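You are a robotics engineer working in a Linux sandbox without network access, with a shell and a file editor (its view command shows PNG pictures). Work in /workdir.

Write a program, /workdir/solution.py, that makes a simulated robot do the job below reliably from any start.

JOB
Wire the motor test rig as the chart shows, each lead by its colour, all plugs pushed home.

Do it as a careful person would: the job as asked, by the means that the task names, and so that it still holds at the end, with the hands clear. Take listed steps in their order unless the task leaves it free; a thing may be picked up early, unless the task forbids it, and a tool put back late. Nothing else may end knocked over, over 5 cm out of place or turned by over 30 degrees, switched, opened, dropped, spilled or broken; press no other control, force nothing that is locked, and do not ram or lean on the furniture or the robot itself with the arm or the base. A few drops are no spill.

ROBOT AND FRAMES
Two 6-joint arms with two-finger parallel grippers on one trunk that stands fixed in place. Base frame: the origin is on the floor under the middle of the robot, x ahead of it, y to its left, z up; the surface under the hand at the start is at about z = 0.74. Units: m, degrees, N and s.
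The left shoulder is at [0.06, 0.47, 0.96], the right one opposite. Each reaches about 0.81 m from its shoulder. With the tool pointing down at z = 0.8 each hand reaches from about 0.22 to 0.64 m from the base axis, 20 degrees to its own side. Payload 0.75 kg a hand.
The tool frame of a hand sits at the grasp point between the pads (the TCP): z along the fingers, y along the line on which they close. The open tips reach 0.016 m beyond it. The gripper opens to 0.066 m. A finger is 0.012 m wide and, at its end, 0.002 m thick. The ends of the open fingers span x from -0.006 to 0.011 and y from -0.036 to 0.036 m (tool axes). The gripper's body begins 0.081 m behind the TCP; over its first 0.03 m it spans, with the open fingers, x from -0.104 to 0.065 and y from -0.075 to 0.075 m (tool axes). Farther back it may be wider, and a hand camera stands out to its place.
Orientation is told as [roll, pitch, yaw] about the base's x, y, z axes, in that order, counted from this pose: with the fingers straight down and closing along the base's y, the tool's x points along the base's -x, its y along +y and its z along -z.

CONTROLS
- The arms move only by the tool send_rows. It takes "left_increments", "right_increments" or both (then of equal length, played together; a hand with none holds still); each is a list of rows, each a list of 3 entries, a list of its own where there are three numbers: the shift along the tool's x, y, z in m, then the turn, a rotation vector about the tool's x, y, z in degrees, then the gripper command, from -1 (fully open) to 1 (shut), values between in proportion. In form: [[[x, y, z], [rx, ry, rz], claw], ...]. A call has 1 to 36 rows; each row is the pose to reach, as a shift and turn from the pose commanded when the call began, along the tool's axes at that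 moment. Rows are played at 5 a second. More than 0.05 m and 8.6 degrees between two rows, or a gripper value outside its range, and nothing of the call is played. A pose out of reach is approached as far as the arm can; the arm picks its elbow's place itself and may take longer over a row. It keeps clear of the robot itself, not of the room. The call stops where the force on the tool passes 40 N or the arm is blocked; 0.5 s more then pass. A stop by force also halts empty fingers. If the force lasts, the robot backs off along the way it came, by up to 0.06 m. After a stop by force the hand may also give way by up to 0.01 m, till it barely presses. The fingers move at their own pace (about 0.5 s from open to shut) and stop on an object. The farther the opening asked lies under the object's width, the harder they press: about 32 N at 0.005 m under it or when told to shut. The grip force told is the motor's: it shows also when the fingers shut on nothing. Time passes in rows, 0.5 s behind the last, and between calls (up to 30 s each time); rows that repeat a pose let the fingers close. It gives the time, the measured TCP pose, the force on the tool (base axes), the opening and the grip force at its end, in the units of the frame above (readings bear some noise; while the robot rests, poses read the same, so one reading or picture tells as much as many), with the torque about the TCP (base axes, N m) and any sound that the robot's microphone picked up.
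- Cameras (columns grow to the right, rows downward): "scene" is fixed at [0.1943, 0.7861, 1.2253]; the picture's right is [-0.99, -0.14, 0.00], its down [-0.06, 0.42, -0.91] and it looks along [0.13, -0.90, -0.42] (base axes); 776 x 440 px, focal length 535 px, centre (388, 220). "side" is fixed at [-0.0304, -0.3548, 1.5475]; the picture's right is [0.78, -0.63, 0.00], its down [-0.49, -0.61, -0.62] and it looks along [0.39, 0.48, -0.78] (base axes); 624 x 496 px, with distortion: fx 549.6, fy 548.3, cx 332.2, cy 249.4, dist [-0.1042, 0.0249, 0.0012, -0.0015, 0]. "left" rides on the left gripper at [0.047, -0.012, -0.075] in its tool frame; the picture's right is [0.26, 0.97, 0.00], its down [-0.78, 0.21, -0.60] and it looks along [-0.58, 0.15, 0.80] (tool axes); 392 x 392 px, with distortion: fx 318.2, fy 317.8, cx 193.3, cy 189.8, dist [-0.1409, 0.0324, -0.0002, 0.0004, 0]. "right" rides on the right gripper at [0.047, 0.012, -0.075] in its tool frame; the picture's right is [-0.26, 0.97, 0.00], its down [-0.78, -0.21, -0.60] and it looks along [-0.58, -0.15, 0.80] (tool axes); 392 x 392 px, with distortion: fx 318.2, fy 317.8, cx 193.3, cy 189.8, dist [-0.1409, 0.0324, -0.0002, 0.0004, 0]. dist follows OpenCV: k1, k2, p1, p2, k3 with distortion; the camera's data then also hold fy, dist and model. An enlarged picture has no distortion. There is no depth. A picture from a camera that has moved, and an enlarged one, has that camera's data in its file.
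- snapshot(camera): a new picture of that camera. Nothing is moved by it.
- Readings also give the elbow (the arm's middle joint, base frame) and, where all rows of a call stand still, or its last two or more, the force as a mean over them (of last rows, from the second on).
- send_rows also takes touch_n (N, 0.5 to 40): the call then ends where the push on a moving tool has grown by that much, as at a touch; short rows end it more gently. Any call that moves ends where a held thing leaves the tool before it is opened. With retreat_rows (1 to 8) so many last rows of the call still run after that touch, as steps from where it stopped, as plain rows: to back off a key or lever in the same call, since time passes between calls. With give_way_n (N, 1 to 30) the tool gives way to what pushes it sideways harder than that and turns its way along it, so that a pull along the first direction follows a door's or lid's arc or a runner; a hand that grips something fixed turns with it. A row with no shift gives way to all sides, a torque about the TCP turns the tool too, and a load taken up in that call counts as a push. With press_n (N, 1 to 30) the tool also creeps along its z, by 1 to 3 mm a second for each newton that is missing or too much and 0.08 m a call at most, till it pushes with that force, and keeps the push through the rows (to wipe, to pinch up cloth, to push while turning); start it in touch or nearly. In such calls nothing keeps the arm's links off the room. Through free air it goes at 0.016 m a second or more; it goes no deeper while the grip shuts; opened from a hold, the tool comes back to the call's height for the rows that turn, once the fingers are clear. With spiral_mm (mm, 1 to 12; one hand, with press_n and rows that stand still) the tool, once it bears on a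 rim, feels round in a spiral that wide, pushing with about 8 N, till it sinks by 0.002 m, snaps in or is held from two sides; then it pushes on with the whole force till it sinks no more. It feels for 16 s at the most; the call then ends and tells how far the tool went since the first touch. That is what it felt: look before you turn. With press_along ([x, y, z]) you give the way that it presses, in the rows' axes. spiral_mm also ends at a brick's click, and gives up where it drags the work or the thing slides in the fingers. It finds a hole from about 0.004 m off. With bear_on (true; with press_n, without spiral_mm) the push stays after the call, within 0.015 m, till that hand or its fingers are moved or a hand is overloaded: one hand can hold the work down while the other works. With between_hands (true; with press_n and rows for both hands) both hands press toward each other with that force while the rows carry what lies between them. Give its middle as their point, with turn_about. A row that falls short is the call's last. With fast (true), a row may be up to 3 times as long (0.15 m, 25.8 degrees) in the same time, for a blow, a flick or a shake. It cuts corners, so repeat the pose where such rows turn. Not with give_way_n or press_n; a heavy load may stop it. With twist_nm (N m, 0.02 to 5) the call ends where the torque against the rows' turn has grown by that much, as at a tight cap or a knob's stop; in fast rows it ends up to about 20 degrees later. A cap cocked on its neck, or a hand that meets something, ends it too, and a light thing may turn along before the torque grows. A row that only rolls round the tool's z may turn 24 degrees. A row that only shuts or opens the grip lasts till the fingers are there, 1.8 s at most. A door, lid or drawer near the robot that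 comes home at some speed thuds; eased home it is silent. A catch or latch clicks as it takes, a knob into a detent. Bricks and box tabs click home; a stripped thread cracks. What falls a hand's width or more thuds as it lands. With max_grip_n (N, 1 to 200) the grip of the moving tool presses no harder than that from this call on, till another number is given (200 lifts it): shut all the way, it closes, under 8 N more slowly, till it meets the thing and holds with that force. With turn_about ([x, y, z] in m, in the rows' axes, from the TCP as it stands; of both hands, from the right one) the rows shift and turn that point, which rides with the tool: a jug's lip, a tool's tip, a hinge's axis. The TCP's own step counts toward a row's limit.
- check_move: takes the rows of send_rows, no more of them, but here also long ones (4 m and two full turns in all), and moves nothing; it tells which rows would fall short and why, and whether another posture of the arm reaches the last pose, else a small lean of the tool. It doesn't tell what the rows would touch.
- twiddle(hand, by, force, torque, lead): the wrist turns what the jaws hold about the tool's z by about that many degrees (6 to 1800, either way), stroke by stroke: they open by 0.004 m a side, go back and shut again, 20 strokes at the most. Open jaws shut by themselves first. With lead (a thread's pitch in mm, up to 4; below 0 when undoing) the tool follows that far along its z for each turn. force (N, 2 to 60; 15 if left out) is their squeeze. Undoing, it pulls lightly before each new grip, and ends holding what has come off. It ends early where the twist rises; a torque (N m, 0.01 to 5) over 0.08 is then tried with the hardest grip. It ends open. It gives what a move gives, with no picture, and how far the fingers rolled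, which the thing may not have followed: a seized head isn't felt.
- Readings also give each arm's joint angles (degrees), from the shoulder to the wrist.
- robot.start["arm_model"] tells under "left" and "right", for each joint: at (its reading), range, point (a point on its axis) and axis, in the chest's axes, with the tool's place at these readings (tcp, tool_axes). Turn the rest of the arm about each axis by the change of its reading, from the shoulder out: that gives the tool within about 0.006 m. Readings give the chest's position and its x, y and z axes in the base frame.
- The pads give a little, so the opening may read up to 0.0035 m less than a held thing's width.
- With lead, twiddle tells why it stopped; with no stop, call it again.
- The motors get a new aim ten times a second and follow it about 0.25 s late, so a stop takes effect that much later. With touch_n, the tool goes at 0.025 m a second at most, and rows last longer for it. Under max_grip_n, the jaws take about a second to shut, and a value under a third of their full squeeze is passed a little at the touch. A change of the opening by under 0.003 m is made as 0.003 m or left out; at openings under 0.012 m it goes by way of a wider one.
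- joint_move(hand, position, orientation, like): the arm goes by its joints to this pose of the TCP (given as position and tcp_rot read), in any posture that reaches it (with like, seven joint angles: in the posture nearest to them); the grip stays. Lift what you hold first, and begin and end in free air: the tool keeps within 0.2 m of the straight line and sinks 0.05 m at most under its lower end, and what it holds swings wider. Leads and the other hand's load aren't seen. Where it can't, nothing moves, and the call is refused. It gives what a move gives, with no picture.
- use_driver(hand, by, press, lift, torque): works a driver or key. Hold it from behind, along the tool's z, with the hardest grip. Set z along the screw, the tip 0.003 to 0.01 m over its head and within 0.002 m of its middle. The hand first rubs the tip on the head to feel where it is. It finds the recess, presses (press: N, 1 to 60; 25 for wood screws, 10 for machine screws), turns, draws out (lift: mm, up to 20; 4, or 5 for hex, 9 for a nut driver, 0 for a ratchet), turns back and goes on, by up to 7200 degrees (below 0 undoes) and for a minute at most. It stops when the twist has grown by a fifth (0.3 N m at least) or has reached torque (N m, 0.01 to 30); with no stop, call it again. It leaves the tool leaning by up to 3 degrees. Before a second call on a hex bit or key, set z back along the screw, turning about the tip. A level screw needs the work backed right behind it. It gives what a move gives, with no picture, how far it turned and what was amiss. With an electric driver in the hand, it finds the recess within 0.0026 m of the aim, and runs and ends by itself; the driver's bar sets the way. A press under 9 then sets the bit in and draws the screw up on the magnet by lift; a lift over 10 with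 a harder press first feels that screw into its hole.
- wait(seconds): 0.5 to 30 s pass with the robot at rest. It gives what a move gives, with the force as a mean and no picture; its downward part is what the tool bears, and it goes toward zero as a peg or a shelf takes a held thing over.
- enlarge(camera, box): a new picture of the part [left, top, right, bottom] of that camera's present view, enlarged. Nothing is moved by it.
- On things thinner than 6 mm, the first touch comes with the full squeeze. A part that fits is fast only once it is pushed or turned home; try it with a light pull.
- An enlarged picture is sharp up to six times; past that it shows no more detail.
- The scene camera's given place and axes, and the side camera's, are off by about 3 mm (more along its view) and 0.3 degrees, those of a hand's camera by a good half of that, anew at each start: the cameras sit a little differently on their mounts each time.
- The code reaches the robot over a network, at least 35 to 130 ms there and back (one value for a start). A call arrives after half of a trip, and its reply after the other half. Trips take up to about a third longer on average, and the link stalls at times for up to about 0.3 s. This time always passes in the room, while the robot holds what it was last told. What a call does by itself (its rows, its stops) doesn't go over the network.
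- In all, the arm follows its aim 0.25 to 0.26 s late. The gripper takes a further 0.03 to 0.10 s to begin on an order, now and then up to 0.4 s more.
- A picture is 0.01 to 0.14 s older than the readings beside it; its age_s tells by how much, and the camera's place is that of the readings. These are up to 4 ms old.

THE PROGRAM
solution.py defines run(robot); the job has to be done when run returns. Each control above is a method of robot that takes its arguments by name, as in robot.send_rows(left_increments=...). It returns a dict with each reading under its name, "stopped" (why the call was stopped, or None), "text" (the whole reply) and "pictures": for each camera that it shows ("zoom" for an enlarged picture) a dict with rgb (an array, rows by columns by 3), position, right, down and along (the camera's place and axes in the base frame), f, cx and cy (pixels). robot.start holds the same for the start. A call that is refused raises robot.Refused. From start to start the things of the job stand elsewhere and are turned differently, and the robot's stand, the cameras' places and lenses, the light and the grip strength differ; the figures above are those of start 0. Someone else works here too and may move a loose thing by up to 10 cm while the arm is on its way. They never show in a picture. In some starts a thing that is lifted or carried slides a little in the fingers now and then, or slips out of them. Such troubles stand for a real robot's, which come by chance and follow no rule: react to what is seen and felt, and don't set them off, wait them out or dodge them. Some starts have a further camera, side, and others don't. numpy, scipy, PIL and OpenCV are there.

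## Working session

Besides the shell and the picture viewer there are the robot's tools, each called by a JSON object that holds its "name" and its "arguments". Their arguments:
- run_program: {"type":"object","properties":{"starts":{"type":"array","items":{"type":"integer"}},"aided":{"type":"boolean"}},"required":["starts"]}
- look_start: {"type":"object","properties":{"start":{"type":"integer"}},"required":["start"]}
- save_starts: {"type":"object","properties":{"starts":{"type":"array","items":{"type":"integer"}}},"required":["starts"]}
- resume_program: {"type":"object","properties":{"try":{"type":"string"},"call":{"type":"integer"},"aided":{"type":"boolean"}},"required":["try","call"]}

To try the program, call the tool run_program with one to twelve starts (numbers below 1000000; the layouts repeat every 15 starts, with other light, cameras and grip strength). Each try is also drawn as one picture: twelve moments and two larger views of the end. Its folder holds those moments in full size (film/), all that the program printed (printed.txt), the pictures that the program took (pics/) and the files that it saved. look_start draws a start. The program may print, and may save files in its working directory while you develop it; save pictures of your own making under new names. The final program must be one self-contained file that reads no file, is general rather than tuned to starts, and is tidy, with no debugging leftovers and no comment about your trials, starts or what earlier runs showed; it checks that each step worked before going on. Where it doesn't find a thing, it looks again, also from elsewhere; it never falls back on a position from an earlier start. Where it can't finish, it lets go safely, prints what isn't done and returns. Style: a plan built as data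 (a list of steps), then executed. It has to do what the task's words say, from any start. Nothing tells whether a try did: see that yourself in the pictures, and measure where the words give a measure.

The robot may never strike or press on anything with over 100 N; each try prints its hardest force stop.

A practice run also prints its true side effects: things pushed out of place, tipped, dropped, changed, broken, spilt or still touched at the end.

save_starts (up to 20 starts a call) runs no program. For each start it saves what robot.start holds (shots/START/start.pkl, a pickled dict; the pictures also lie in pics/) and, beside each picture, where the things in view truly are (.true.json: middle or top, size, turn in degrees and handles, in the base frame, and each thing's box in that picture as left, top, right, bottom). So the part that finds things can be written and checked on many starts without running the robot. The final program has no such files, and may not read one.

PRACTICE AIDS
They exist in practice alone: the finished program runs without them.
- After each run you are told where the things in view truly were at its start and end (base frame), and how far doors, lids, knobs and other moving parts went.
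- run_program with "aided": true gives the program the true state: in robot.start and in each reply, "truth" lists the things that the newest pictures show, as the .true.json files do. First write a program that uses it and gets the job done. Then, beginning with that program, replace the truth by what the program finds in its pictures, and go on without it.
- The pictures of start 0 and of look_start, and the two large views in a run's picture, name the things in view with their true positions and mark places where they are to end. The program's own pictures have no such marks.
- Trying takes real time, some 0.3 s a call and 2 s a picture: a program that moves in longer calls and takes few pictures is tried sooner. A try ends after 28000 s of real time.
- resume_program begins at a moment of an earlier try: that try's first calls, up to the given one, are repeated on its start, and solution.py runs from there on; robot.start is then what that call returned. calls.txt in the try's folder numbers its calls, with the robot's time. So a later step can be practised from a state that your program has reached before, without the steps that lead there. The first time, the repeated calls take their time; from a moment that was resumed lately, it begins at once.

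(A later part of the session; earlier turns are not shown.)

View /workdir/v/a.png

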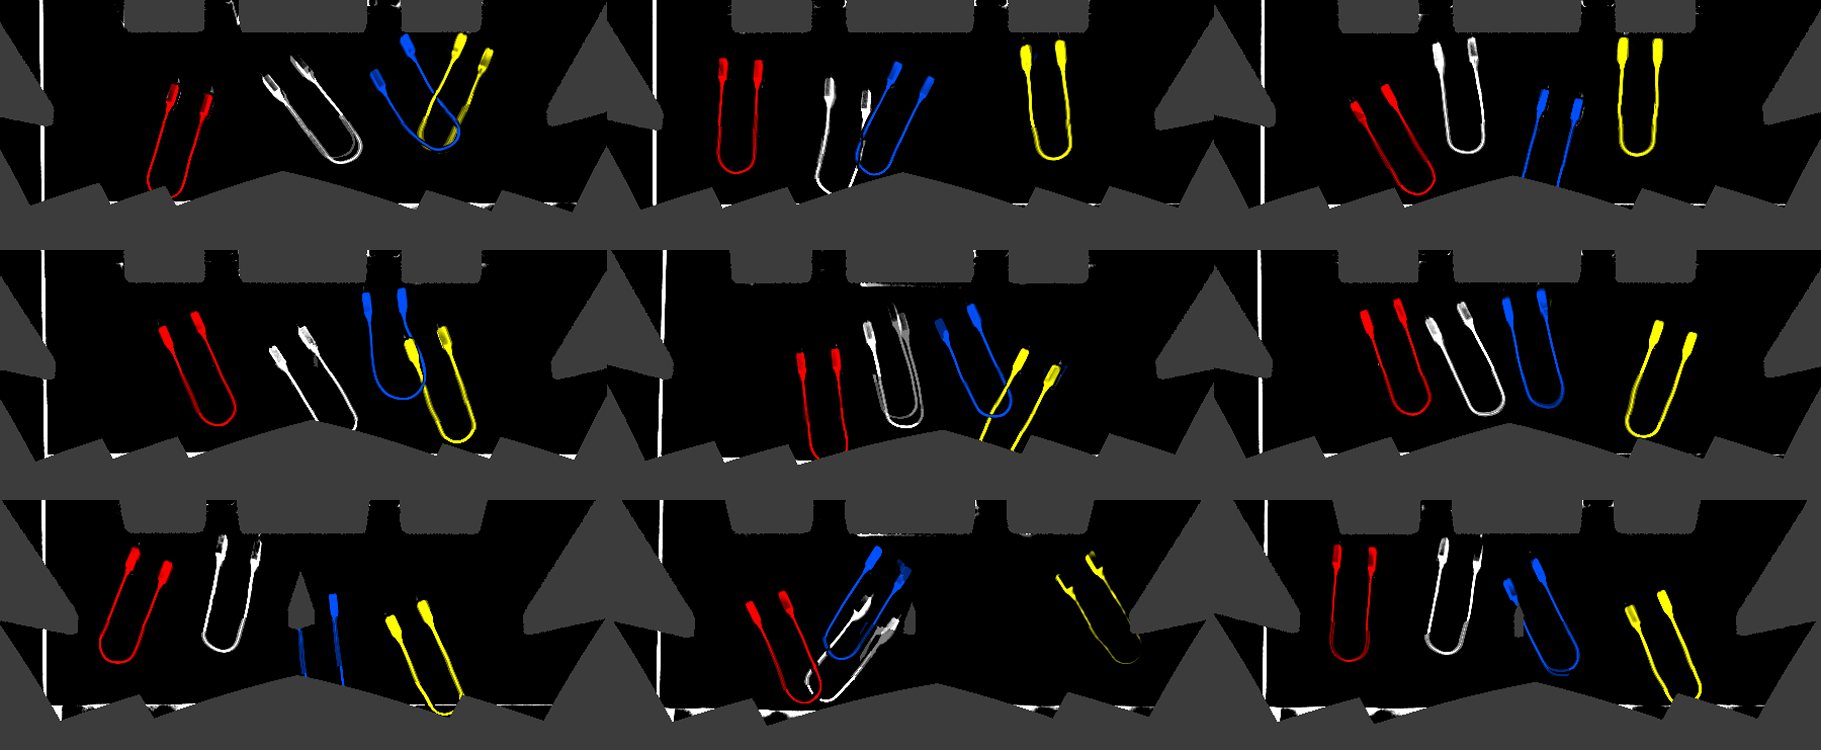

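```bash
cd /workdir && ls && cat build.sh && cat src/a_models.py src/b_vision.py
```

```text
an1.py
an2.py
an3.py
an4.py
an5.py
an6.py
ba.py
ba2.py
base_x.py
build.sh
fing.py
fr.py
geo.py
grid.py
kin.py
kin2.py
lay.py
lib.py
mont.py
pics
rows.pkl
runs
shots
solution.py
src
start0
t1.py
t2.py
t3.py
t4.py
t5.py
t6.py
t7.py
trow.py
v
vis0.py
#!/bin/bash
cd /workdir
cat src/[a-y]_*.py > lib.py
cat lib.py $1 src/z_dev.py > solution.py
python3 -c "import ast;ast.parse(open('/workdir/solution.py').read())"
"""Wire the motor test rig: four leads, eight banana plugs, each pushed home in its socket.

The arms' readings are some millimetres and degrees off, so all is measured by fitting the
outlines of boxes, sockets, plugs and fingers to the hand cameras' pictures.
Units are metres and radians unless a name or comment says otherwise; poses are 4 x 4 matrices.
"""
from collections import namedtuple

import cv2
import numpy as np
from numpy.linalg import inv, norm
from scipy.spatial import ConvexHull
from scipy.spatial.transform import Rotation

DEG = np.pi / 180

# The rig, left to right. A box's frame lies at the foot of its front, x pointing into the box.
Box = namedtuple("Box", "along_row width rgb")
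BOXES = [Box(0.205, 0.11, (150, 152, 145)), Box(0.0, 0.18, (45, 78, 108)), Box(-0.205, 0.11, (45, 110, 68))]
BOX_DEPTH, BOX_HEIGHT, SOCKET_HEIGHT = 0.075, 0.075, 0.034
SOCKETS = {"0 V": (0, 0.022), "+12 V": (0, -0.022),
           "IN +": (1, 0.066), "IN -": (1, 0.024), "OUT A": (1, -0.024), "OUT B": (1, -0.066),
           "M 1": (2, 0.022), "M 2": (2, -0.022)}
CHART = {"black": ("0 V", "IN -"), "red": ("+12 V", "IN +"),
         "yellow": ("OUT A", "M 1"), "blue": ("OUT B", "M 2")}
TABLE_Z, TABLE_RGB = 0.74, (125, 160, 148)

# A plug's frame lies in the middle of its body, x pointing along the pin.
PLUG_HALF, PLUG_NOSE, PLUG_TIP, PLUG_TAIL = 0.006, 0.015, 0.031, -0.025


class Failed(Exception):
    """A step did not work."""


# ---------------------------------------------------------------- poses and shapes

def frame(position=(0, 0, 0), rotation=np.eye(3)):
    pose = np.eye(4)
    pose[:3, :3], pose[:3, 3] = rotation, position
    return pose


def twist(*six):
    """The pose of a shift and a rotation vector."""
    return frame(six[:3], Rotation.from_rotvec(six[3:]).as_matrix())


def gap(start, end):
    """Shift and rotation vector from one pose to another, in the axes that both are given in."""
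    return np.r_[end[:3, 3] - start[:3, 3], Rotation.from_matrix(end[:3, :3] @ start[:3, :3].T).as_rotvec()]


def nudged(pose, step):
    """The pose that lies at this gap from the given one."""
    return frame(pose[:3, 3] + step[:3], Rotation.from_rotvec(step[3:]).as_matrix() @ pose[:3, :3])


def carried(pose, points):
    return points @ pose[:3, :3].T + pose[:3, 3]


def level(x, y, z, yaw=0.0):
    return twist(x, y, z, 0, 0, yaw)


def yaw_of(pose):
    return np.arctan2(pose[1, 0], pose[0, 0])


def leaning(tilt):
    """The tool's pose in a level frame, its fingers tilted from straight down towards that frame's x."""
    return twist(0, 0, 0, 0, np.pi - tilt, 0)


class Shape:
    """A convex solid or flat figure, given by points on it."""

    def __init__(self, points):
        self.points = np.array(points, float)
        self.planes = None
        if np.ptp(self.points, axis=0).min() > 0:
            self.planes = np.unique(ConvexHull(self.points).equations.round(6), axis=0)

    def blocks(self, eye, points, margin):
        """Which of the points this solid, grown by the margin, hides from the eye."""
        height = self.planes[:, :3] @ eye + self.planes[:, 3] - margin
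        rate = (points - eye) @ self.planes[:, :3].T
        reach = -height / np.where(np.abs(rate) < 1e-12, 1e-12, rate)
        return np.where(rate < 0, reach, 0).max(1) < np.minimum(np.where(rate >= 0, reach, 1).min(1), 1)


def rounded_block(low, high, radius):
    round_, up = np.meshgrid(*[np.linspace(0, np.pi / 2, 5)] * 2)
    octant = np.stack([np.cos(round_) * np.cos(up), np.sin(round_) * np.cos(up), np.sin(up)], -1).reshape(-1, 3)
    middle, half = np.add(high, low) / 2, np.subtract(high, low) / 2
    return Shape(np.vstack([middle + np.array([i, j, k]) * (half - radius + radius * octant[:21])
                            for i in (-1, 1) for j in (-1, 1) for k in (-1, 1)]))


def turned(profile, sides=16):
    """The figure of revolution about x through these (x, radius) pairs."""
    angles = np.linspace(0, 2 * np.pi, sides, endpoint=False)
    return Shape([(x, r * np.cos(a), r * np.sin(a)) for x, r in profile for a in angles])


BOX_SHAPES = [rounded_block((0, -b.width / 2, 0), (BOX_DEPTH, b.width / 2, BOX_HEIGHT), 0.003) for b in BOXES]
SOCKET_SHAPES = [turned([(0, 0.009)], 48), turned([(0, 0.0023)], 24)]
PLUG_BODY = rounded_block((-PLUG_NOSE, -PLUG_HALF, -PLUG_HALF), (PLUG_NOSE, PLUG_HALF, PLUG_HALF), 0.002)
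PLUG_PIN = turned([(PLUG_NOSE, 0.002)] + [(PLUG_TIP - 0.002 + 0.002 * np.sin(a), 0.002 * np.cos(a))
                                          for a in np.linspace(0, 1.5, 5)])
PLUG_SLEEVE = turned([(-PLUG_NOSE, 0.0041), (PLUG_TAIL, 0.0026)])
PLUG_CORD = turned([(PLUG_TAIL, 0.003), (PLUG_TAIL - 0.02, 0.004)], 8)
PLUG_SHAPES = [PLUG_BODY, PLUG_PIN, PLUG_SLEEVE]

# The finger on the tool's +y side and the slide that carries it, measured from its pad.
FINGER = np.array([(0.0081, 0, 0.017), (-0.0018, 0, 0.017), (0.0081, 0.002, 0.017), (-0.0018, 0.002, 0.017),
                   (0.0209, 0.0066, -0.05), (-0.0259, 0.0066, -0.05), (0.0209, 0.033, -0.05), (-0.0259, 0.033, -0.05)])
SLIDE = np.array([(x, y, z) for x, z in ((0.0305, -0.047), (0.0265, -0.037), (0.0, -0.04), (0.0, -0.062), (0.029, -0.062))
                  for y in (0.0095, 0.04)])
FINGERS = {side: (Shape(FINGER * (1, side, 1)), Shape(SLIDE * (1, side, 1))) for side in (-1, 1)}
FINGER_TIP = np.array([0.003, 0.0, 0.017])


# ---------------------------------------------------------------- fitting shapes to pictures

class View:
    """A picture with its camera."""

    def __init__(self, picture):
        self.rgb = picture["rgb"]
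        self.focal = np.array([picture["f"], picture.get("fy", picture["f"])])
        self.centre = np.array([picture["cx"], picture["cy"]])
        self.lens = picture.get("dist", np.zeros(5))
        axes = np.column_stack([picture["right"], picture["down"], picture["along"]])
        self.told = frame(picture["position"], Rotation.from_matrix(axes).as_matrix())
        self.tones = cv2.GaussianBlur(np.sqrt(self.rgb.astype(np.float32) / 255), (0, 0), 0.8)

    def project(self, points):
        """Pixels of points that are given in the camera's frame."""
        x, y = np.moveaxis(points[..., :2] / np.maximum(points[..., 2:], 1e-3), -1, 0)
        k1, k2, p1, p2 = self.lens[:4]
        r2 = np.minimum(x * x + y * y, 1.5)
        gain = 1 + k1 * r2 + k2 * r2 * r2
        return self.centre + self.focal * np.stack([x * gain + 2 * p1 * x * y + p2 * (r2 + 2 * x * x),
                                                    y * gain + 2 * p2 * x * y + p1 * (r2 + 2 * y * y)], -1)

    def shows(self, pixels, border=2):
        return ((pixels > border) & (pixels < np.array(self.rgb.shape[1::-1]) - 1 - border)).all(-1)

    def sample(self, pixels, image=None):
        return cv2.remap(self.tones if image is None else image, np.clip(pixels, -9, 9999).astype(np.float32),
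                         None, cv2.INTER_LINEAR, borderMode=cv2.BORDER_REPLICATE)

    def outline(self, shape, pose, spacing=4):
        """Points along a shape's outline, in its own frame, and the outline's normals in the picture."""
        seen = carried(pose, shape.points)
        if seen[:, 2].min() < 0.005:
            return np.zeros((0, 3)), np.zeros((0, 2))
        flat = (seen[:, :2] / seen[:, 2:] * self.focal).astype(np.float32)
        first = cv2.convexHull(flat, returnPoints=False)[:, 0]
        second = np.roll(first, -1)
        sides = flat[second] - flat[first]
        lengths = norm(sides, axis=1) + 1e-9
        marks = np.r_[0, np.cumsum(lengths)]
        places = np.linspace(0, marks[-1], int(np.clip(marks[-1] / spacing, 12, 500)), endpoint=False)
        k = np.searchsorted(marks, places, side="right") - 1
        share = (places - marks[k]) / lengths[k]
        share = (share * seen[first[k], 2] / (share * seen[first[k], 2] + (1 - share) * seen[second[k], 2]))[:, None]
        points = shape.points[first[k]] * (1 - share) + shape.points[second[k]] * share
        return points, sides[k, ::-1] * (1, -1) / lengths[k, None]

    def nearest_edges(self, pixels, normals, span):
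        """How far along each normal the likeliest edge lies, and how strong it is."""
        steps = np.arange(-span - 1, span + 1.01, 0.5)
        lines = pixels[:, None] + normals[:, None] * steps[:, None]
        across = (normals[:, ::-1] * (1.2, -1.2))[:, None]
        profile = (self.sample(lines - across) + self.sample(lines) + self.sample(lines + across)) / 3
        slope = norm(profile[:, 2:] - profile[:, :-2], axis=-1)
        before, at, after, steps = slope[:, :-2], slope[:, 1:-1], slope[:, 2:], steps[2:-2]
        merit = np.where((at >= before) & (at >= after), at * np.exp(-(steps / span) ** 2), 0)
        best = np.arange(len(merit)), merit.argmax(1)
        bend = np.minimum(before[best] - 2 * at[best] + after[best], -1e-6)
        return (steps[best[1]] + np.clip(0.25 * (before[best] - after[best]) / bend, -0.5, 0.5),
                np.where(merit[best] > 0, at[best], 0))

    def best_shift(self, pixels, normals, radius):
        """The shift in the picture that lays the most outline on edges running its way."""
        dx, dy = cv2.Sobel(self.tones, -1, 1, 0), cv2.Sobel(self.tones, -1, 0, 1)
        maps = []
        for angle in np.arange(8) * np.pi / 8:
            along = norm(dx * np.cos(angle) + dy * np.sin(angle), axis=-1)
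            athwart = norm(dy * np.cos(angle) - dx * np.sin(angle), axis=-1)
            strength = np.clip(along - 0.7 * athwart, 0, 0.15).astype(np.float32)
            maps.append(np.pad(cv2.GaussianBlur(strength, (0, 0), 1.5 + radius / 25), radius))
        size = 2 * radius + 1
        votes = np.zeros((size, size), np.float32)
        kinds = np.round(np.arctan2(normals[:, 1], normals[:, 0]) / np.pi * 8).astype(int) % 8
        for (u, v), kind in zip(np.round(pixels).astype(int), kinds):
            votes += maps[kind][v:v + size, u:u + size]
        away = np.linspace(-1, 1, size) ** 2
        votes *= 1 - 0.15 * (away + away[:, None])
        return np.array(np.unravel_index(votes.argmax(), votes.shape)[::-1]) - radius


def hidden(points, solids, margin):
    """Which points lie behind any of the (shape, pose) solids, all in the camera's frame."""
    result = np.zeros(len(points), bool)
    for shape, pose in solids:
        back = inv(pose)
        result |= shape.blocks(back[:3, 3], carried(back, points), margin)
    return result


Fit = namedtuple("Fit", "state covariance support counts")


def fit(view, shapes, poses_of, mean, covariance, screens=(), guess=None):
    """Update a Gaussian belief so that the shapes, at poses_of(state) in the camera's frame, meet the edges seen.

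    The screens are (shape, pose) solids that may be in the way. For each shape the result also tells
    how many outline points were in view and how many of them found an edge.
    """
    state, information = mean if guess is None else guess, inv(covariance)
    poses = poses_of(state)
    rates = np.array([[gap(a, b) / 1e-6 for a, b in zip(poses, poses_of(state + 1e-6 * unit))]
                      for unit in np.eye(len(state))])
    result = Fit(mean, covariance, np.zeros(len(shapes)), np.zeros(len(shapes)))
    for span in (None, 9, 6, 4, 3, 3):
        poses = poses_of(state)
        outlines = [view.outline(shape, pose) for shape, pose in zip(shapes, poses)]
        owner = np.concatenate([np.full(len(own), k) for k, (own, _) in enumerate(outlines)])
        points = np.vstack([carried(pose, own) for pose, (own, _) in zip(poses, outlines)])
        normals = np.vstack([own for _, own in outlines])
        keep = view.shows(view.project(points), 4)
        keep[keep] = ~hidden(points[keep], screens, 0.0008)
        for k, shape in enumerate(shapes):
            if shape.planes is not None:
                others = keep & (owner != k)
                keep[others] = ~hidden(points[others], [(shape, poses[k])], -0.0003)
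        if keep.sum() < 12:
            return result
        owner, points, normals = owner[keep], points[keep], normals[keep]
        pixels = view.project(points)
        levers = points - np.array(poses)[owner, :3, 3]
        motion = rates[:, owner, :3] + np.cross(rates[:, owner, 3:], levers)
        slopes = ((view.project(points + 1e-6 * motion) - pixels) * normals).sum(-1).T / 1e-6
        if span is None:
            spread = np.sqrt(np.mean(np.sum(slopes @ covariance * slopes, 1)))
            offsets = normals @ view.best_shift(pixels, normals, int(np.clip(3 * spread, 4, 60)))
            found, scale = np.ones(len(pixels), bool), 1e3
        else:
            offsets, strength = view.nearest_edges(pixels, normals, span)
            found, scale = strength > 0.008, span / 3
        noise = np.maximum(2.0, 0.0005 * view.focal[0] / points[:, 2])
        step = np.zeros(len(state))
        for _ in range(4):
            weighted = slopes.T * (found / (1 + ((offsets - slopes @ step) / scale) ** 2) ** 2 / noise ** 2)
            total = information + weighted @ slopes
            step = np.linalg.solve(total, weighted @ offsets - (information @ (state - mean) if span else 0))
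        state = state + step
    good = found & (np.abs(offsets - slopes @ step) < 1.2)
    return Fit(state, inv(total), np.bincount(owner, good, len(shapes)), np.bincount(owner, None, len(shapes)))


def share_found(result, which=slice(None)):
    return result.support[which].sum() / max(result.counts[which].sum(), 1)


def best_fit(view, shapes, poses_of, mean, covariance, screens, tries):
    """Fit from the mean, and then from other guesses until most of the outline is found."""
    guesses = np.random.default_rng(0).multivariate_normal(mean, covariance, tries - 1)
    best = fit(view, shapes, poses_of, mean, covariance, screens)
    for guess in guesses:
        if share_found(best) > 0.8:
            break
        best = max(best, fit(view, shapes, poses_of, mean, covariance, screens, guess=guess), key=share_found)
    return best


def fit_plug(view, guess, spread, screens, tries=1, shapes=PLUG_SHAPES):
    """A plug's pose in the camera's frame, near a guess with this spread, and the share of its outline found."""
    result = best_fit(view, shapes, lambda six: [guess @ twist(*six)] * len(shapes), np.zeros(6),
                      np.diag(np.square(spread)), [*screens, (PLUG_CORD, guess)], tries)
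    return guess @ twist(*result.state), share_found(result) * (result.counts.sum() > 30)


def tints(rgb):
    """Colour apart from brightness: the logarithms of red and of blue against green."""
    logs = np.log(np.asarray(rgb, np.float32) + 10)
    return logs[..., (0, 2)] - logs[..., 1:2]


def find_row(views):
    """Place (x, y, yaw) of the row of boxes whose colours agree best with the pictures, and that agreement."""
    spots, colours = [], []
    for box in BOXES:
        for y in box.along_row + np.linspace(-0.44, 0.44, 6) * box.width:
            spots += [(0, y, 0.01), (0, y, 0.05), (0, y, 0.068), (0.008, y, BOX_HEIGHT), (0.067, y, BOX_HEIGHT)]
            spots += [(-0.012, y, 0), (-0.03, y, 0)]
            colours += [box.rgb] * 5 + [TABLE_RGB] * 2
    spots, expected = np.array(spots) + (0, 0, TABLE_Z), tints(colours)
    maps = [tints(cv2.GaussianBlur(view.rgb, (0, 0), 2)) for view in views]

    def agreement(xs, ys, yaw):
        places = np.stack(np.meshgrid(xs, ys, [0.0]), -1).reshape(-1, 1, 3)
        points = carried(level(0, 0, 0, yaw), spots) + places
        total = np.zeros(len(places))
        for view, image in zip(views, maps):
            pixels = view.project(carried(inv(view.told), points))
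            used = view.shows(pixels)[..., None]
            count = used.sum(1, keepdims=True) + 1e-6
            seen, model = (used * (a - (used * a).sum(1, keepdims=True) / count)
                           for a in (view.sample(pixels, image), expected))
            total += (seen * model).sum((1, 2)) / np.sqrt(
                ((seen ** 2).sum((1, 2)) + 1) * ((expected - expected.mean(0)) ** 2).sum())
        k = total.argmax()
        return total[k] / len(views), places[k, 0, 0], places[k, 0, 1], yaw

    _, x, y, yaw = max(agreement(np.arange(0.3, 0.7, 0.012), np.arange(-0.35, 0.35, 0.012), yaw)
                       for yaw in np.arange(-24, 25, 3) * DEG)
    near = np.linspace(-0.018, 0.018, 13)
    score, *place = max(agreement(x + near, y + near, yaw + turn) for turn in np.arange(-4, 4.1, 0.5) * DEG)
    return np.array(place), score
```

```bash
cd /workdir && cat src/c_arm.py src/d_bench.py src/e_topview.py src/z_dev.py
```

```text
# ---------------------------------------------------------------- the arms

JOINTS = [0, 1, 3, 4, 5, 6]                                   # the third listed joint is rigid
PLAY = np.array([0.28, 0.52, 0.38, 0.2, 0.1, 0.25]) * DEG     # how far friction holds each joint behind its aim
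STIFFNESS = np.array([83, 290, 228, 55, 105, 21])             # N m per radian that a joint is held off its aim
WIDEST = 0.066


class Arm:
    """One arm, in terms of its own readings."""

    def __init__(self, robot, name):
        self.robot, self.name = robot, name
        self.side = 1 if name == "left" else -1
        model = robot.start["arm_model"][name]
        self.chest = frame(robot.start["chest position"], np.array(robot.start["chest axes"]).T)
        self.zero, self.limits = (np.radians([model[key][j] for j in JOINTS]) for key in ("at", "range"))
        self.pivots, self.axes = (np.array([model[key][j] for j in JOINTS]) for key in ("point", "axis"))
        self.axes /= norm(self.axes, axis=1, keepdims=True)
        self.flange = frame(model["tcp"], Rotation.from_matrix(np.array(model["tool_axes"]).T).as_matrix())
        self.lag, self.claw, self.snapped = np.zeros(6), -1.0, False
        self.note(robot.start)
        self.told_mount = inv(self.pose) @ View(robot.start["pictures"][name]).told
        self.mount = self.told_mount

    def note(self, reply):
        turn = Rotation.from_euler("xyz", reply[self.name + "_tcp_rot"], degrees=True).as_matrix()
        self.pose = frame(reply[self.name + "_position"], turn @ leaning(0)[:3, :3])
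        self.angles = self.solve(self.pose, np.radians(reply[self.name + "_joint angles"])[JOINTS])
        self.width = reply[self.name + "_width"]
        self.force = np.array(reply[self.name + "_contact_force"])

    def chain(self, angles):
        """The tool's pose and the Jacobian at these joint angles."""
        pose, pivots, axes = self.chest, [], []
        for pivot, axis, turn in zip(self.pivots, self.axes, Rotation.from_rotvec(
                self.axes * (angles - self.zero)[:, None]).as_matrix()):
            pivots.append(carried(pose, pivot))
            axes.append(pose[:3, :3] @ axis)
            pose = pose @ frame(pivot - turn @ pivot, turn)
        pose = pose @ self.flange
        return pose, np.hstack([np.cross(axes, pose[:3, 3] - pivots), axes]).T

    def solve(self, goal, angles=None):
        """Joint angles for a pose, sought from the given ones or else from the usual posture."""
        if angles is None:
            bearing = np.arctan2(self.side * (self.pivots[0, 1] - goal[1, 3]), goal[0, 3] - self.pivots[0, 0])
            angles = np.array([bearing, 0.4, 1.8, -0.4, 0.9, bearing + self.side * yaw_of(goal @ inv(leaning(0)))])
        for _ in range(30):
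            pose, jacobian = self.chain(angles)
            step = np.linalg.solve(jacobian.T @ jacobian + 1e-6 * np.eye(6), jacobian.T @ gap(pose, goal))
            angles = angles + step * min(1, 0.4 / (np.abs(step).max() + 1e-9))
            if np.abs(step).max() < 1e-4:
                break
        return angles

    def ease(self, goal):
        """How far the arm is, at this pose, from its limits and from a straight elbow or wrist; below 0: too near."""
        angles = self.solve(goal)
        if norm(gap(self.chain(angles)[0], goal)) > 1e-3:
            return -1.0
        room = np.minimum(angles - self.limits[:, 0], self.limits[:, 1] - angles).min()
        return min(room - 8 * DEG, angles[2] - 35 * DEG, angles[4] - 8 * DEG)

    def send(self, rows):
        reply = self.robot.send_rows(**{self.name + "_increments": rows})
        self.note(reply)
        self.snapped |= "snap" in reply["text"]
        return reply

    def follow(self, goals, stride=0.025, push=None):
        """Pass through the poses along straight lines, aiming past the last by what friction holds back.

        With push, a force and a torque at the tool, the aim is such that the arm exerts it at the last pose.
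        Tells whether the move ran to its end.
        """
        end = self.solve(goals[-1], self.angles if norm(gap(self.pose, goals[-1])) < 0.3 else None)
        jacobian = self.chain(end)[1]
        heading = np.linalg.lstsq(jacobian, gap(goals[-2] if len(goals) > 1 else self.pose, goals[-1]), rcond=1e-3)[0]
        firmness = np.clip(np.abs(heading) / (0.12 * DEG) - 0.4, 0, 1)
        lag = (1 - firmness) * np.clip(self.lag, -PLAY, PLAY) + firmness * np.sign(heading) * PLAY
        if push is not None:
            lag = 0.8 * PLAY * np.tanh(np.linalg.lstsq(jacobian, np.r_[push[:3], 0, 0, 0], rcond=1e-3)[0]
                                       / (0.4 * norm(push[:3]))) + jacobian.T @ push / STIFFNESS
        aims = [self.chain(self.angles + self.lag)[0], *goals[:-1], self.chain(end + lag)[0]]
        path = []
        for start, goal in zip(aims, aims[1:]):
            leg = gap(start, goal)
            count = int(np.ceil(max(norm(leg[:3]) / stride, norm(leg[3:]) / (5 * DEG), 1)))
            path += [nudged(start, leg * k / count) for k in range(1, count + 1)]
        path += path[-1:] * int(np.clip(1 + abs(heading[3]) / (3 * DEG), 1, 5))      # the wrist is slow to settle
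        origin = aims[0]
        while path:
            part, path = path[:36], path[36:]
            steps = [gap(np.eye(4), inv(origin) @ pose) for pose in part]
            if self.send([[s[:3].tolist(), np.degrees(s[3:]).tolist(), self.claw] for s in steps])["stopped"]:
                self.lag = np.zeros(6)
                return False
            origin = part[-1]
        self.lag = lag + end - self.angles
        if push is None:
            self.lag = np.clip(self.lag, -PLAY, PLAY)
        return True

    def set_opening(self, width):
        self.claw = float(np.clip(1 - 2 * width / WIDEST, -1, 1))
        self.send([[[0, 0, 0], [0, 0, 0], self.claw]] * 2)

    def fingers(self, mount=None):
        """The fingers, then their slides, as (shape, pose) in the camera's frame."""
        eye = inv(self.mount if mount is None else mount)
        return [(FINGERS[side][part], eye @ level(0, side * self.width / 2, 0)) for part in (0, 1) for side in (-1, 1)]

    def look(self, around=None, size=0):
        """A picture by the hand's camera: whole, or enlarged about a point in the camera's frame."""
        if around is None:
            return View(self.robot.snapshot(camera=self.name)["pictures"][self.name])
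        whole = View(self.robot.start["pictures"][self.name])
        corner = np.clip(whole.project(around) - size / 2, 0, np.array(whole.rgb.shape[1::-1]) - size)
        box = [int(v) for v in (*corner, *(corner + size))]
        return View(self.robot.enlarge(camera=self.name, box=box)["pictures"]["zoom"])

    def find_mount(self):
        """Measure where the camera sits on the hand by how it sees the fingers; tells whether that worked."""
        view, best = self.look(), None
        for start in np.array([(0, 0, 0), (0.002, 0, 0.002), (-0.002, 0, -0.002)]):
            result = fit(view, [shape for shape, _ in self.fingers()[:2]],
                         lambda shift: [pose for _, pose in self.fingers(frame(shift) @ self.told_mount)[:2]],
                         np.zeros(3), np.eye(3) * 0.003 ** 2, self.fingers()[2:], guess=start)
            if best is None or share_found(result) > share_found(best):
                best = result
        if share_found(best) > 0.6:
            self.mount = frame(best.state) @ self.told_mount
        return share_found(best) > 0.6


# ---------------------------------------------------------------- where things truly are

class Bench:
    """A joint belief about the boxes' places, the table's height and the errors of both arms' readings.

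    The state holds (x, y, yaw) for each box, the table's height, and for each arm six joint offsets
    and six numbers for the error that these leave, which fades as the arm moves on.
    Poses are given out in the rig's frame, which is that of the middle box.
    """

    DRIFT = np.array([0.0012] * 3 + [0.35 * DEG] * 3)

    def __init__(self, arms, row):
        x, y, yaw = row
        self.state, self.covariance = np.zeros(34), np.zeros((34, 34))
        self.state[:10] = [v for b in BOXES
                           for v in (x - b.along_row * np.sin(yaw), y + b.along_row * np.cos(yaw), yaw)] + [TABLE_Z]
        shared = np.vstack([[[1, 0, -b.along_row], [0, 1, 0], [0, 0, 1]] for b in BOXES]) * (0.015, 0.02, 3 * DEG)
        own = [0.002, 0.002, 0.7 * DEG] * 3 + [0.003] + [*np.array([1, 1, 1, 2.5, 2.5, 2.5]) * DEG, *self.DRIFT] * 2
        self.covariance[:9, :9] = shared @ shared.T
        self.covariance += np.diag(np.square(own))
        self.slots = {arm.name: 10 + 12 * k for k, arm in enumerate(arms)}
        self.last_seen_at = {arm.name: arm.pose for arm in arms}

    @staticmethod
    def placed(index, state):
        """A box's pose in the base frame."""
        return level(*state[3 * index:3 * index + 2], state[9], state[3 * index + 2])

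    @property
    def rig(self):
        return self.placed(1, self.state)

    def box(self, index):
        return inv(self.rig) @ self.placed(index, self.state)

    def socket(self, name):
        index, offset = SOCKETS[name]
        return self.box(index) @ level(0, offset, SOCKET_HEIGHT)

    def kept_share(self, arm, pose):
        way = gap(self.last_seen_at[arm.name], pose)
        return 0.98 * np.exp(-norm(way[:3]) / 0.25 - norm(way[3:]) / 1.0)

    def error(self, arm, pose, angles):
        slot = self.slots[arm.name]
        return (arm.chain(angles)[1] @ self.state[slot:slot + 6]
                + self.kept_share(arm, pose) * self.state[slot + 6:slot + 12])

    def tool(self, arm, view=None):
        """Where the arm's tool truly is, or was for a picture just taken."""
        pose = arm.pose if view is None else view.told @ inv(arm.told_mount)
        return inv(self.rig) @ nudged(pose, self.error(arm, pose, arm.angles))

    def reading_for(self, arm, goal):
        """What the arm will read when its tool truly is at the goal."""
        reading = goal = self.rig @ goal
        angles = arm.angles if norm(gap(arm.pose, goal)) < 0.3 else None
        for _ in range(2):
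            angles = arm.solve(reading, angles)
            reading = nudged(goal, -self.error(arm, reading, angles))
        return reading

    def sight(self, arm, view, screens=(), tries=1, needed=0.62):
        """Learn from the boxes and sockets in a hand camera's picture; returns the fit if it was good."""
        slot, pose = self.slots[arm.name], view.told @ inv(arm.told_mount)
        drift, kept = slice(slot + 6, slot + 12), self.kept_share(arm, pose)
        self.state[drift] *= kept
        self.covariance[drift] *= kept
        self.covariance[:, drift] *= kept
        self.covariance[drift, drift] += np.diag(self.DRIFT ** 2 * (1 - kept ** 2))
        self.last_seen_at[arm.name] = pose
        jacobian = arm.chain(arm.angles)[1]
        marks = [(index, level(-0.0002, offset, SOCKET_HEIGHT)) for index, offset in SOCKETS.values()]

        def poses_of(state):
            eye = inv(nudged(pose, jacobian @ state[slot:slot + 6] + state[drift]) @ arm.mount)
            boxes = [eye @ self.placed(index, state) for index in range(len(BOXES))]
            return boxes + [boxes[index] @ mark for index, mark in marks for _ in SOCKET_SHAPES]

        result = best_fit(view, BOX_SHAPES + SOCKET_SHAPES * len(SOCKETS), poses_of, self.state, self.covariance,
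                          arm.fingers() + list(screens), tries)
        if share_found(result) < needed or result.support.sum() < 15:
            return None
        self.state, self.covariance = result.state, result.covariance
        return result


# ---------------------------------------------------------------- the leads on the table

def ramp(value, low, high):
    return np.clip((value - low) / (high - low), 0, 1)


def patch(x0, x1, y0, y1, step=0.002):
    """Points that cover a level rectangle."""
    xs, ys = np.meshgrid(*[np.linspace(a, b, int(abs(b - a) / step) + 2) for a, b in ((x0, x1), (y0, y1))])
    return np.column_stack([xs.ravel(), ys.ravel(), np.zeros(xs.size)])


def likeness(rgb, ground):
    """How much each pixel looks like each lead, from 0 to 1, where the bare table would have the ground's colour."""
    red, blue = np.moveaxis(tints(rgb) - tints(ground), -1, 0)
    chroma, hue = np.hypot(red, blue), np.degrees(np.arctan2(blue, red))
    like = {"red": ramp(chroma, 0.45, 0.7) * ramp(np.abs(hue - 3), 35, 25),
            "yellow": ramp(chroma, 0.22, 0.42) * ramp(np.abs(hue + 70), 40, 30),
            "blue": ramp(chroma, 0.25, 0.42) * ramp(np.abs(hue - 105), 45, 30)}
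    darker = np.log((ground[..., 1] + 10.0) / (rgb[..., 1] + 10.0))
    coloured = cv2.dilate(sum(like.values()), np.ones((5, 5)))
    like["black"] = ramp(darker + np.minimum(red, darker), 0.3, 0.5) * ramp(coloured, 0.5, 0.1)
    return like


class TopView:
    """The table before the boxes as seen from above, pieced together from the hand cameras' pictures."""

    CELL, CORNER = 0.0015, np.array([-0.33, -0.45])

    def __init__(self):
        xs, ys = np.meshgrid(np.arange(self.CORNER[0], 0.04, self.CELL), np.arange(self.CORNER[1], 0.45, self.CELL))
        self.points = np.stack([xs, ys, np.full(xs.shape, PLUG_HALF)], -1)
        self.weight = np.zeros(xs.shape, np.float32)
        self.sums = {colour: np.zeros(xs.shape, np.float32) for colour in CHART}

    def add(self, view, camera, solids):
        """Take in a picture, less what the (shape, pose) solids in the camera's frame hide."""
        free = np.full(view.rgb.shape[:2], 255, np.uint8)
        for shape, pose in solids:
            outline = view.project(carried(pose, view.outline(shape, pose)[0]))
            if len(outline):
                cv2.fillPoly(free, [np.round(outline).astype(np.int32)], 0)
        pixels = view.project(carried(inv(camera), self.points))
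        seen = view.shows(pixels) & (view.sample(pixels, cv2.erode(free, np.ones((7, 7)))) == 255)
        share = seen.astype(np.float32)
        rgb = view.sample(pixels, cv2.GaussianBlur(view.rgb, (0, 0), 0.7))
        around = cv2.GaussianBlur(np.dstack([rgb, np.ones_like(share)]) * share[..., None], (0, 0), 8)
        rgb = np.where(seen[..., None], rgb, around[..., :3] / (around[..., 3:] + 1e-6)).astype(np.uint8)
        self.weight += share
        for colour, like in likeness(rgb, cv2.medianBlur(rgb, 33)).items():
            self.sums[colour] += like * share
        self.last = rgb, seen

    def map(self, colour):
        return self.sums[colour] / np.maximum(self.weight, 1)

    def read(self, image, points):
        """A map's values at rows of points."""
        return cv2.remap(image, ((points[..., :2] - self.CORNER) / self.CELL).astype(np.float32), None, cv2.INTER_LINEAR)

    def plugs(self, colour, count):
        """The poses of the likeliest lying plugs of a colour, at most so many."""
        image = self.map(colour)
        thick = cv2.GaussianBlur(image, (0, 0), 0.003 / self.CELL)
        spots = self.points[thick > max(0.4, np.sort(thick, None)[-1500])]
        if not len(spots):
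            return []
        headings, scores = np.arange(-180, 180, 4) * DEG, []
        for heading in headings:
            def cover(*rectangle):
                return self.read(image, spots[:, None] + carried(level(0, 0, 0, heading), patch(*rectangle))).mean(1)

            corners = [cover(0, end * 0.013, side * 0.003, side * 0.005) for end in (-1, 1) for side in (-1, 1)]
            bare = (cover(-0.014, 0.014, 0.011, 0.013) + cover(-0.014, 0.014, -0.013, -0.011)
                    + cover(-0.032, -0.02, 0.006, 0.008) + cover(-0.032, -0.02, -0.008, -0.006)
                    + 2 * cover(0.019, 0.027, -0.005, 0.005))
            scores.append(0.6 * np.mean(corners, 0) + 0.4 * np.min(corners, 0)
                          + 0.3 * cover(-0.036, -0.016, -0.001, 0.001) - 0.2 * bare)
        scores, found = np.array(scores), []
        while len(found) < count and scores.max() > 0.3:
            turn, spot = np.unravel_index(scores.argmax(), scores.shape)
            found.append((level(*spots[spot], headings[turn]), scores.max()))
            x, y, _ = carried(inv(found[-1][0]), spots).T
            scores[:, (np.abs(x + 0.005) < 0.03) & (np.abs(y) < 0.009)] = 0
        return found


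# ======== development hooks (not part of the final program)
import os, pickle, sys, time, traceback
np.set_printoptions(precision=4, suppress=True, linewidth=170)
_LOG = []
_T = {"t": 0.0, "calls": 0}
def log(*a):
    with open("dev.txt", "a") as f:
        print("[%3d %5.0fs]" % (_T["calls"], _T["t"]), *a, file=f)
def mm(v): return np.round(np.asarray(v) * 1e3, 1)
def six(v): return "%s mm %s deg" % (mm(v[:3]), np.round(np.degrees(v[3:]), 1))
class _Spy:
    def __init__(self, robot): self._r = robot; self.start = robot.start; self.truth = robot.start.get("truth")
    def __getattr__(self, name):
        def call(**k):
            o = getattr(self._r, name)(**k)
            _T["calls"] += 1; _T["t"] = o.get("time") or _T["t"]
            if o.get("truth"): self.truth = o["truth"]
            _LOG.append((name, k, {a: b for a, b in o.items() if a != "pictures"}))
            if o.get("stopped"): log("STOP", o["stopped"])
            extra = [l for l in o["text"].split("\n") if not l.startswith(("time", "left_", "right_", "chest", "taken", "left joints", "right joints")) and "f, cx and cy" not in l and l != o.get("stopped")]
            if extra: log("TEXT", extra)
            return o
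        return call
_fit = fit
_N = [0]
def overlay(view, shapes, poses, screens=(), margin=0.001):
    im = cv2.resize(view.rgb[..., ::-1], None, fx=2, fy=2, interpolation=cv2.INTER_CUBIC)
    for shape, pose in zip(shapes, poses):
        p, _ = view.outline(shape, pose, 5)
        if len(p):
            p = carried(pose, p); uv = view.project(p); h = hidden(p, screens, margin)
            for u, hh in zip(uv[view.shows(uv)], h[view.shows(uv)]):
                cv2.circle(im, tuple(np.round(u * 2 + .5).astype(int)), 1, (0, 255, 0) if hh else (255, 0, 255), -1)
    return im
def fit(view, shapes, poses_of, mean, covariance, screens=(), guess=None):
    margin = 0.0008; r = _fit(view, shapes, poses_of, mean, covariance, screens, guess)
    _N[0] += 1
    kind = "box" if len(shapes) > 5 else "fing" if len(shapes) == 2 else "plug"
    os.makedirs("fits", exist_ok=True)
    name = "fits/%03d_%03d_%s" % (_T["calls"], _N[0], kind)
    cv2.imwrite(name + ".jpg", overlay(view, shapes, poses_of(r.state), screens, margin), [cv2.IMWRITE_JPEG_QUALITY, 80])
    log("   fit", name[5:], "%.2f of %d" % (share_found(r), r.counts.sum()), ("%s/%s" % (r.support.astype(int), r.counts.astype(int))) if kind == "plug" else "")
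    return r
_run = run
def run(robot):
    try:
        _run(_Spy(robot))
    except Exception:
        log(traceback.format_exc()); print(traceback.format_exc()[-600:])
    finally:
        pickle.dump(dict(start={a: b for a, b in robot.start.items()}, log=_LOG), open("log.pkl", "wb"))
```

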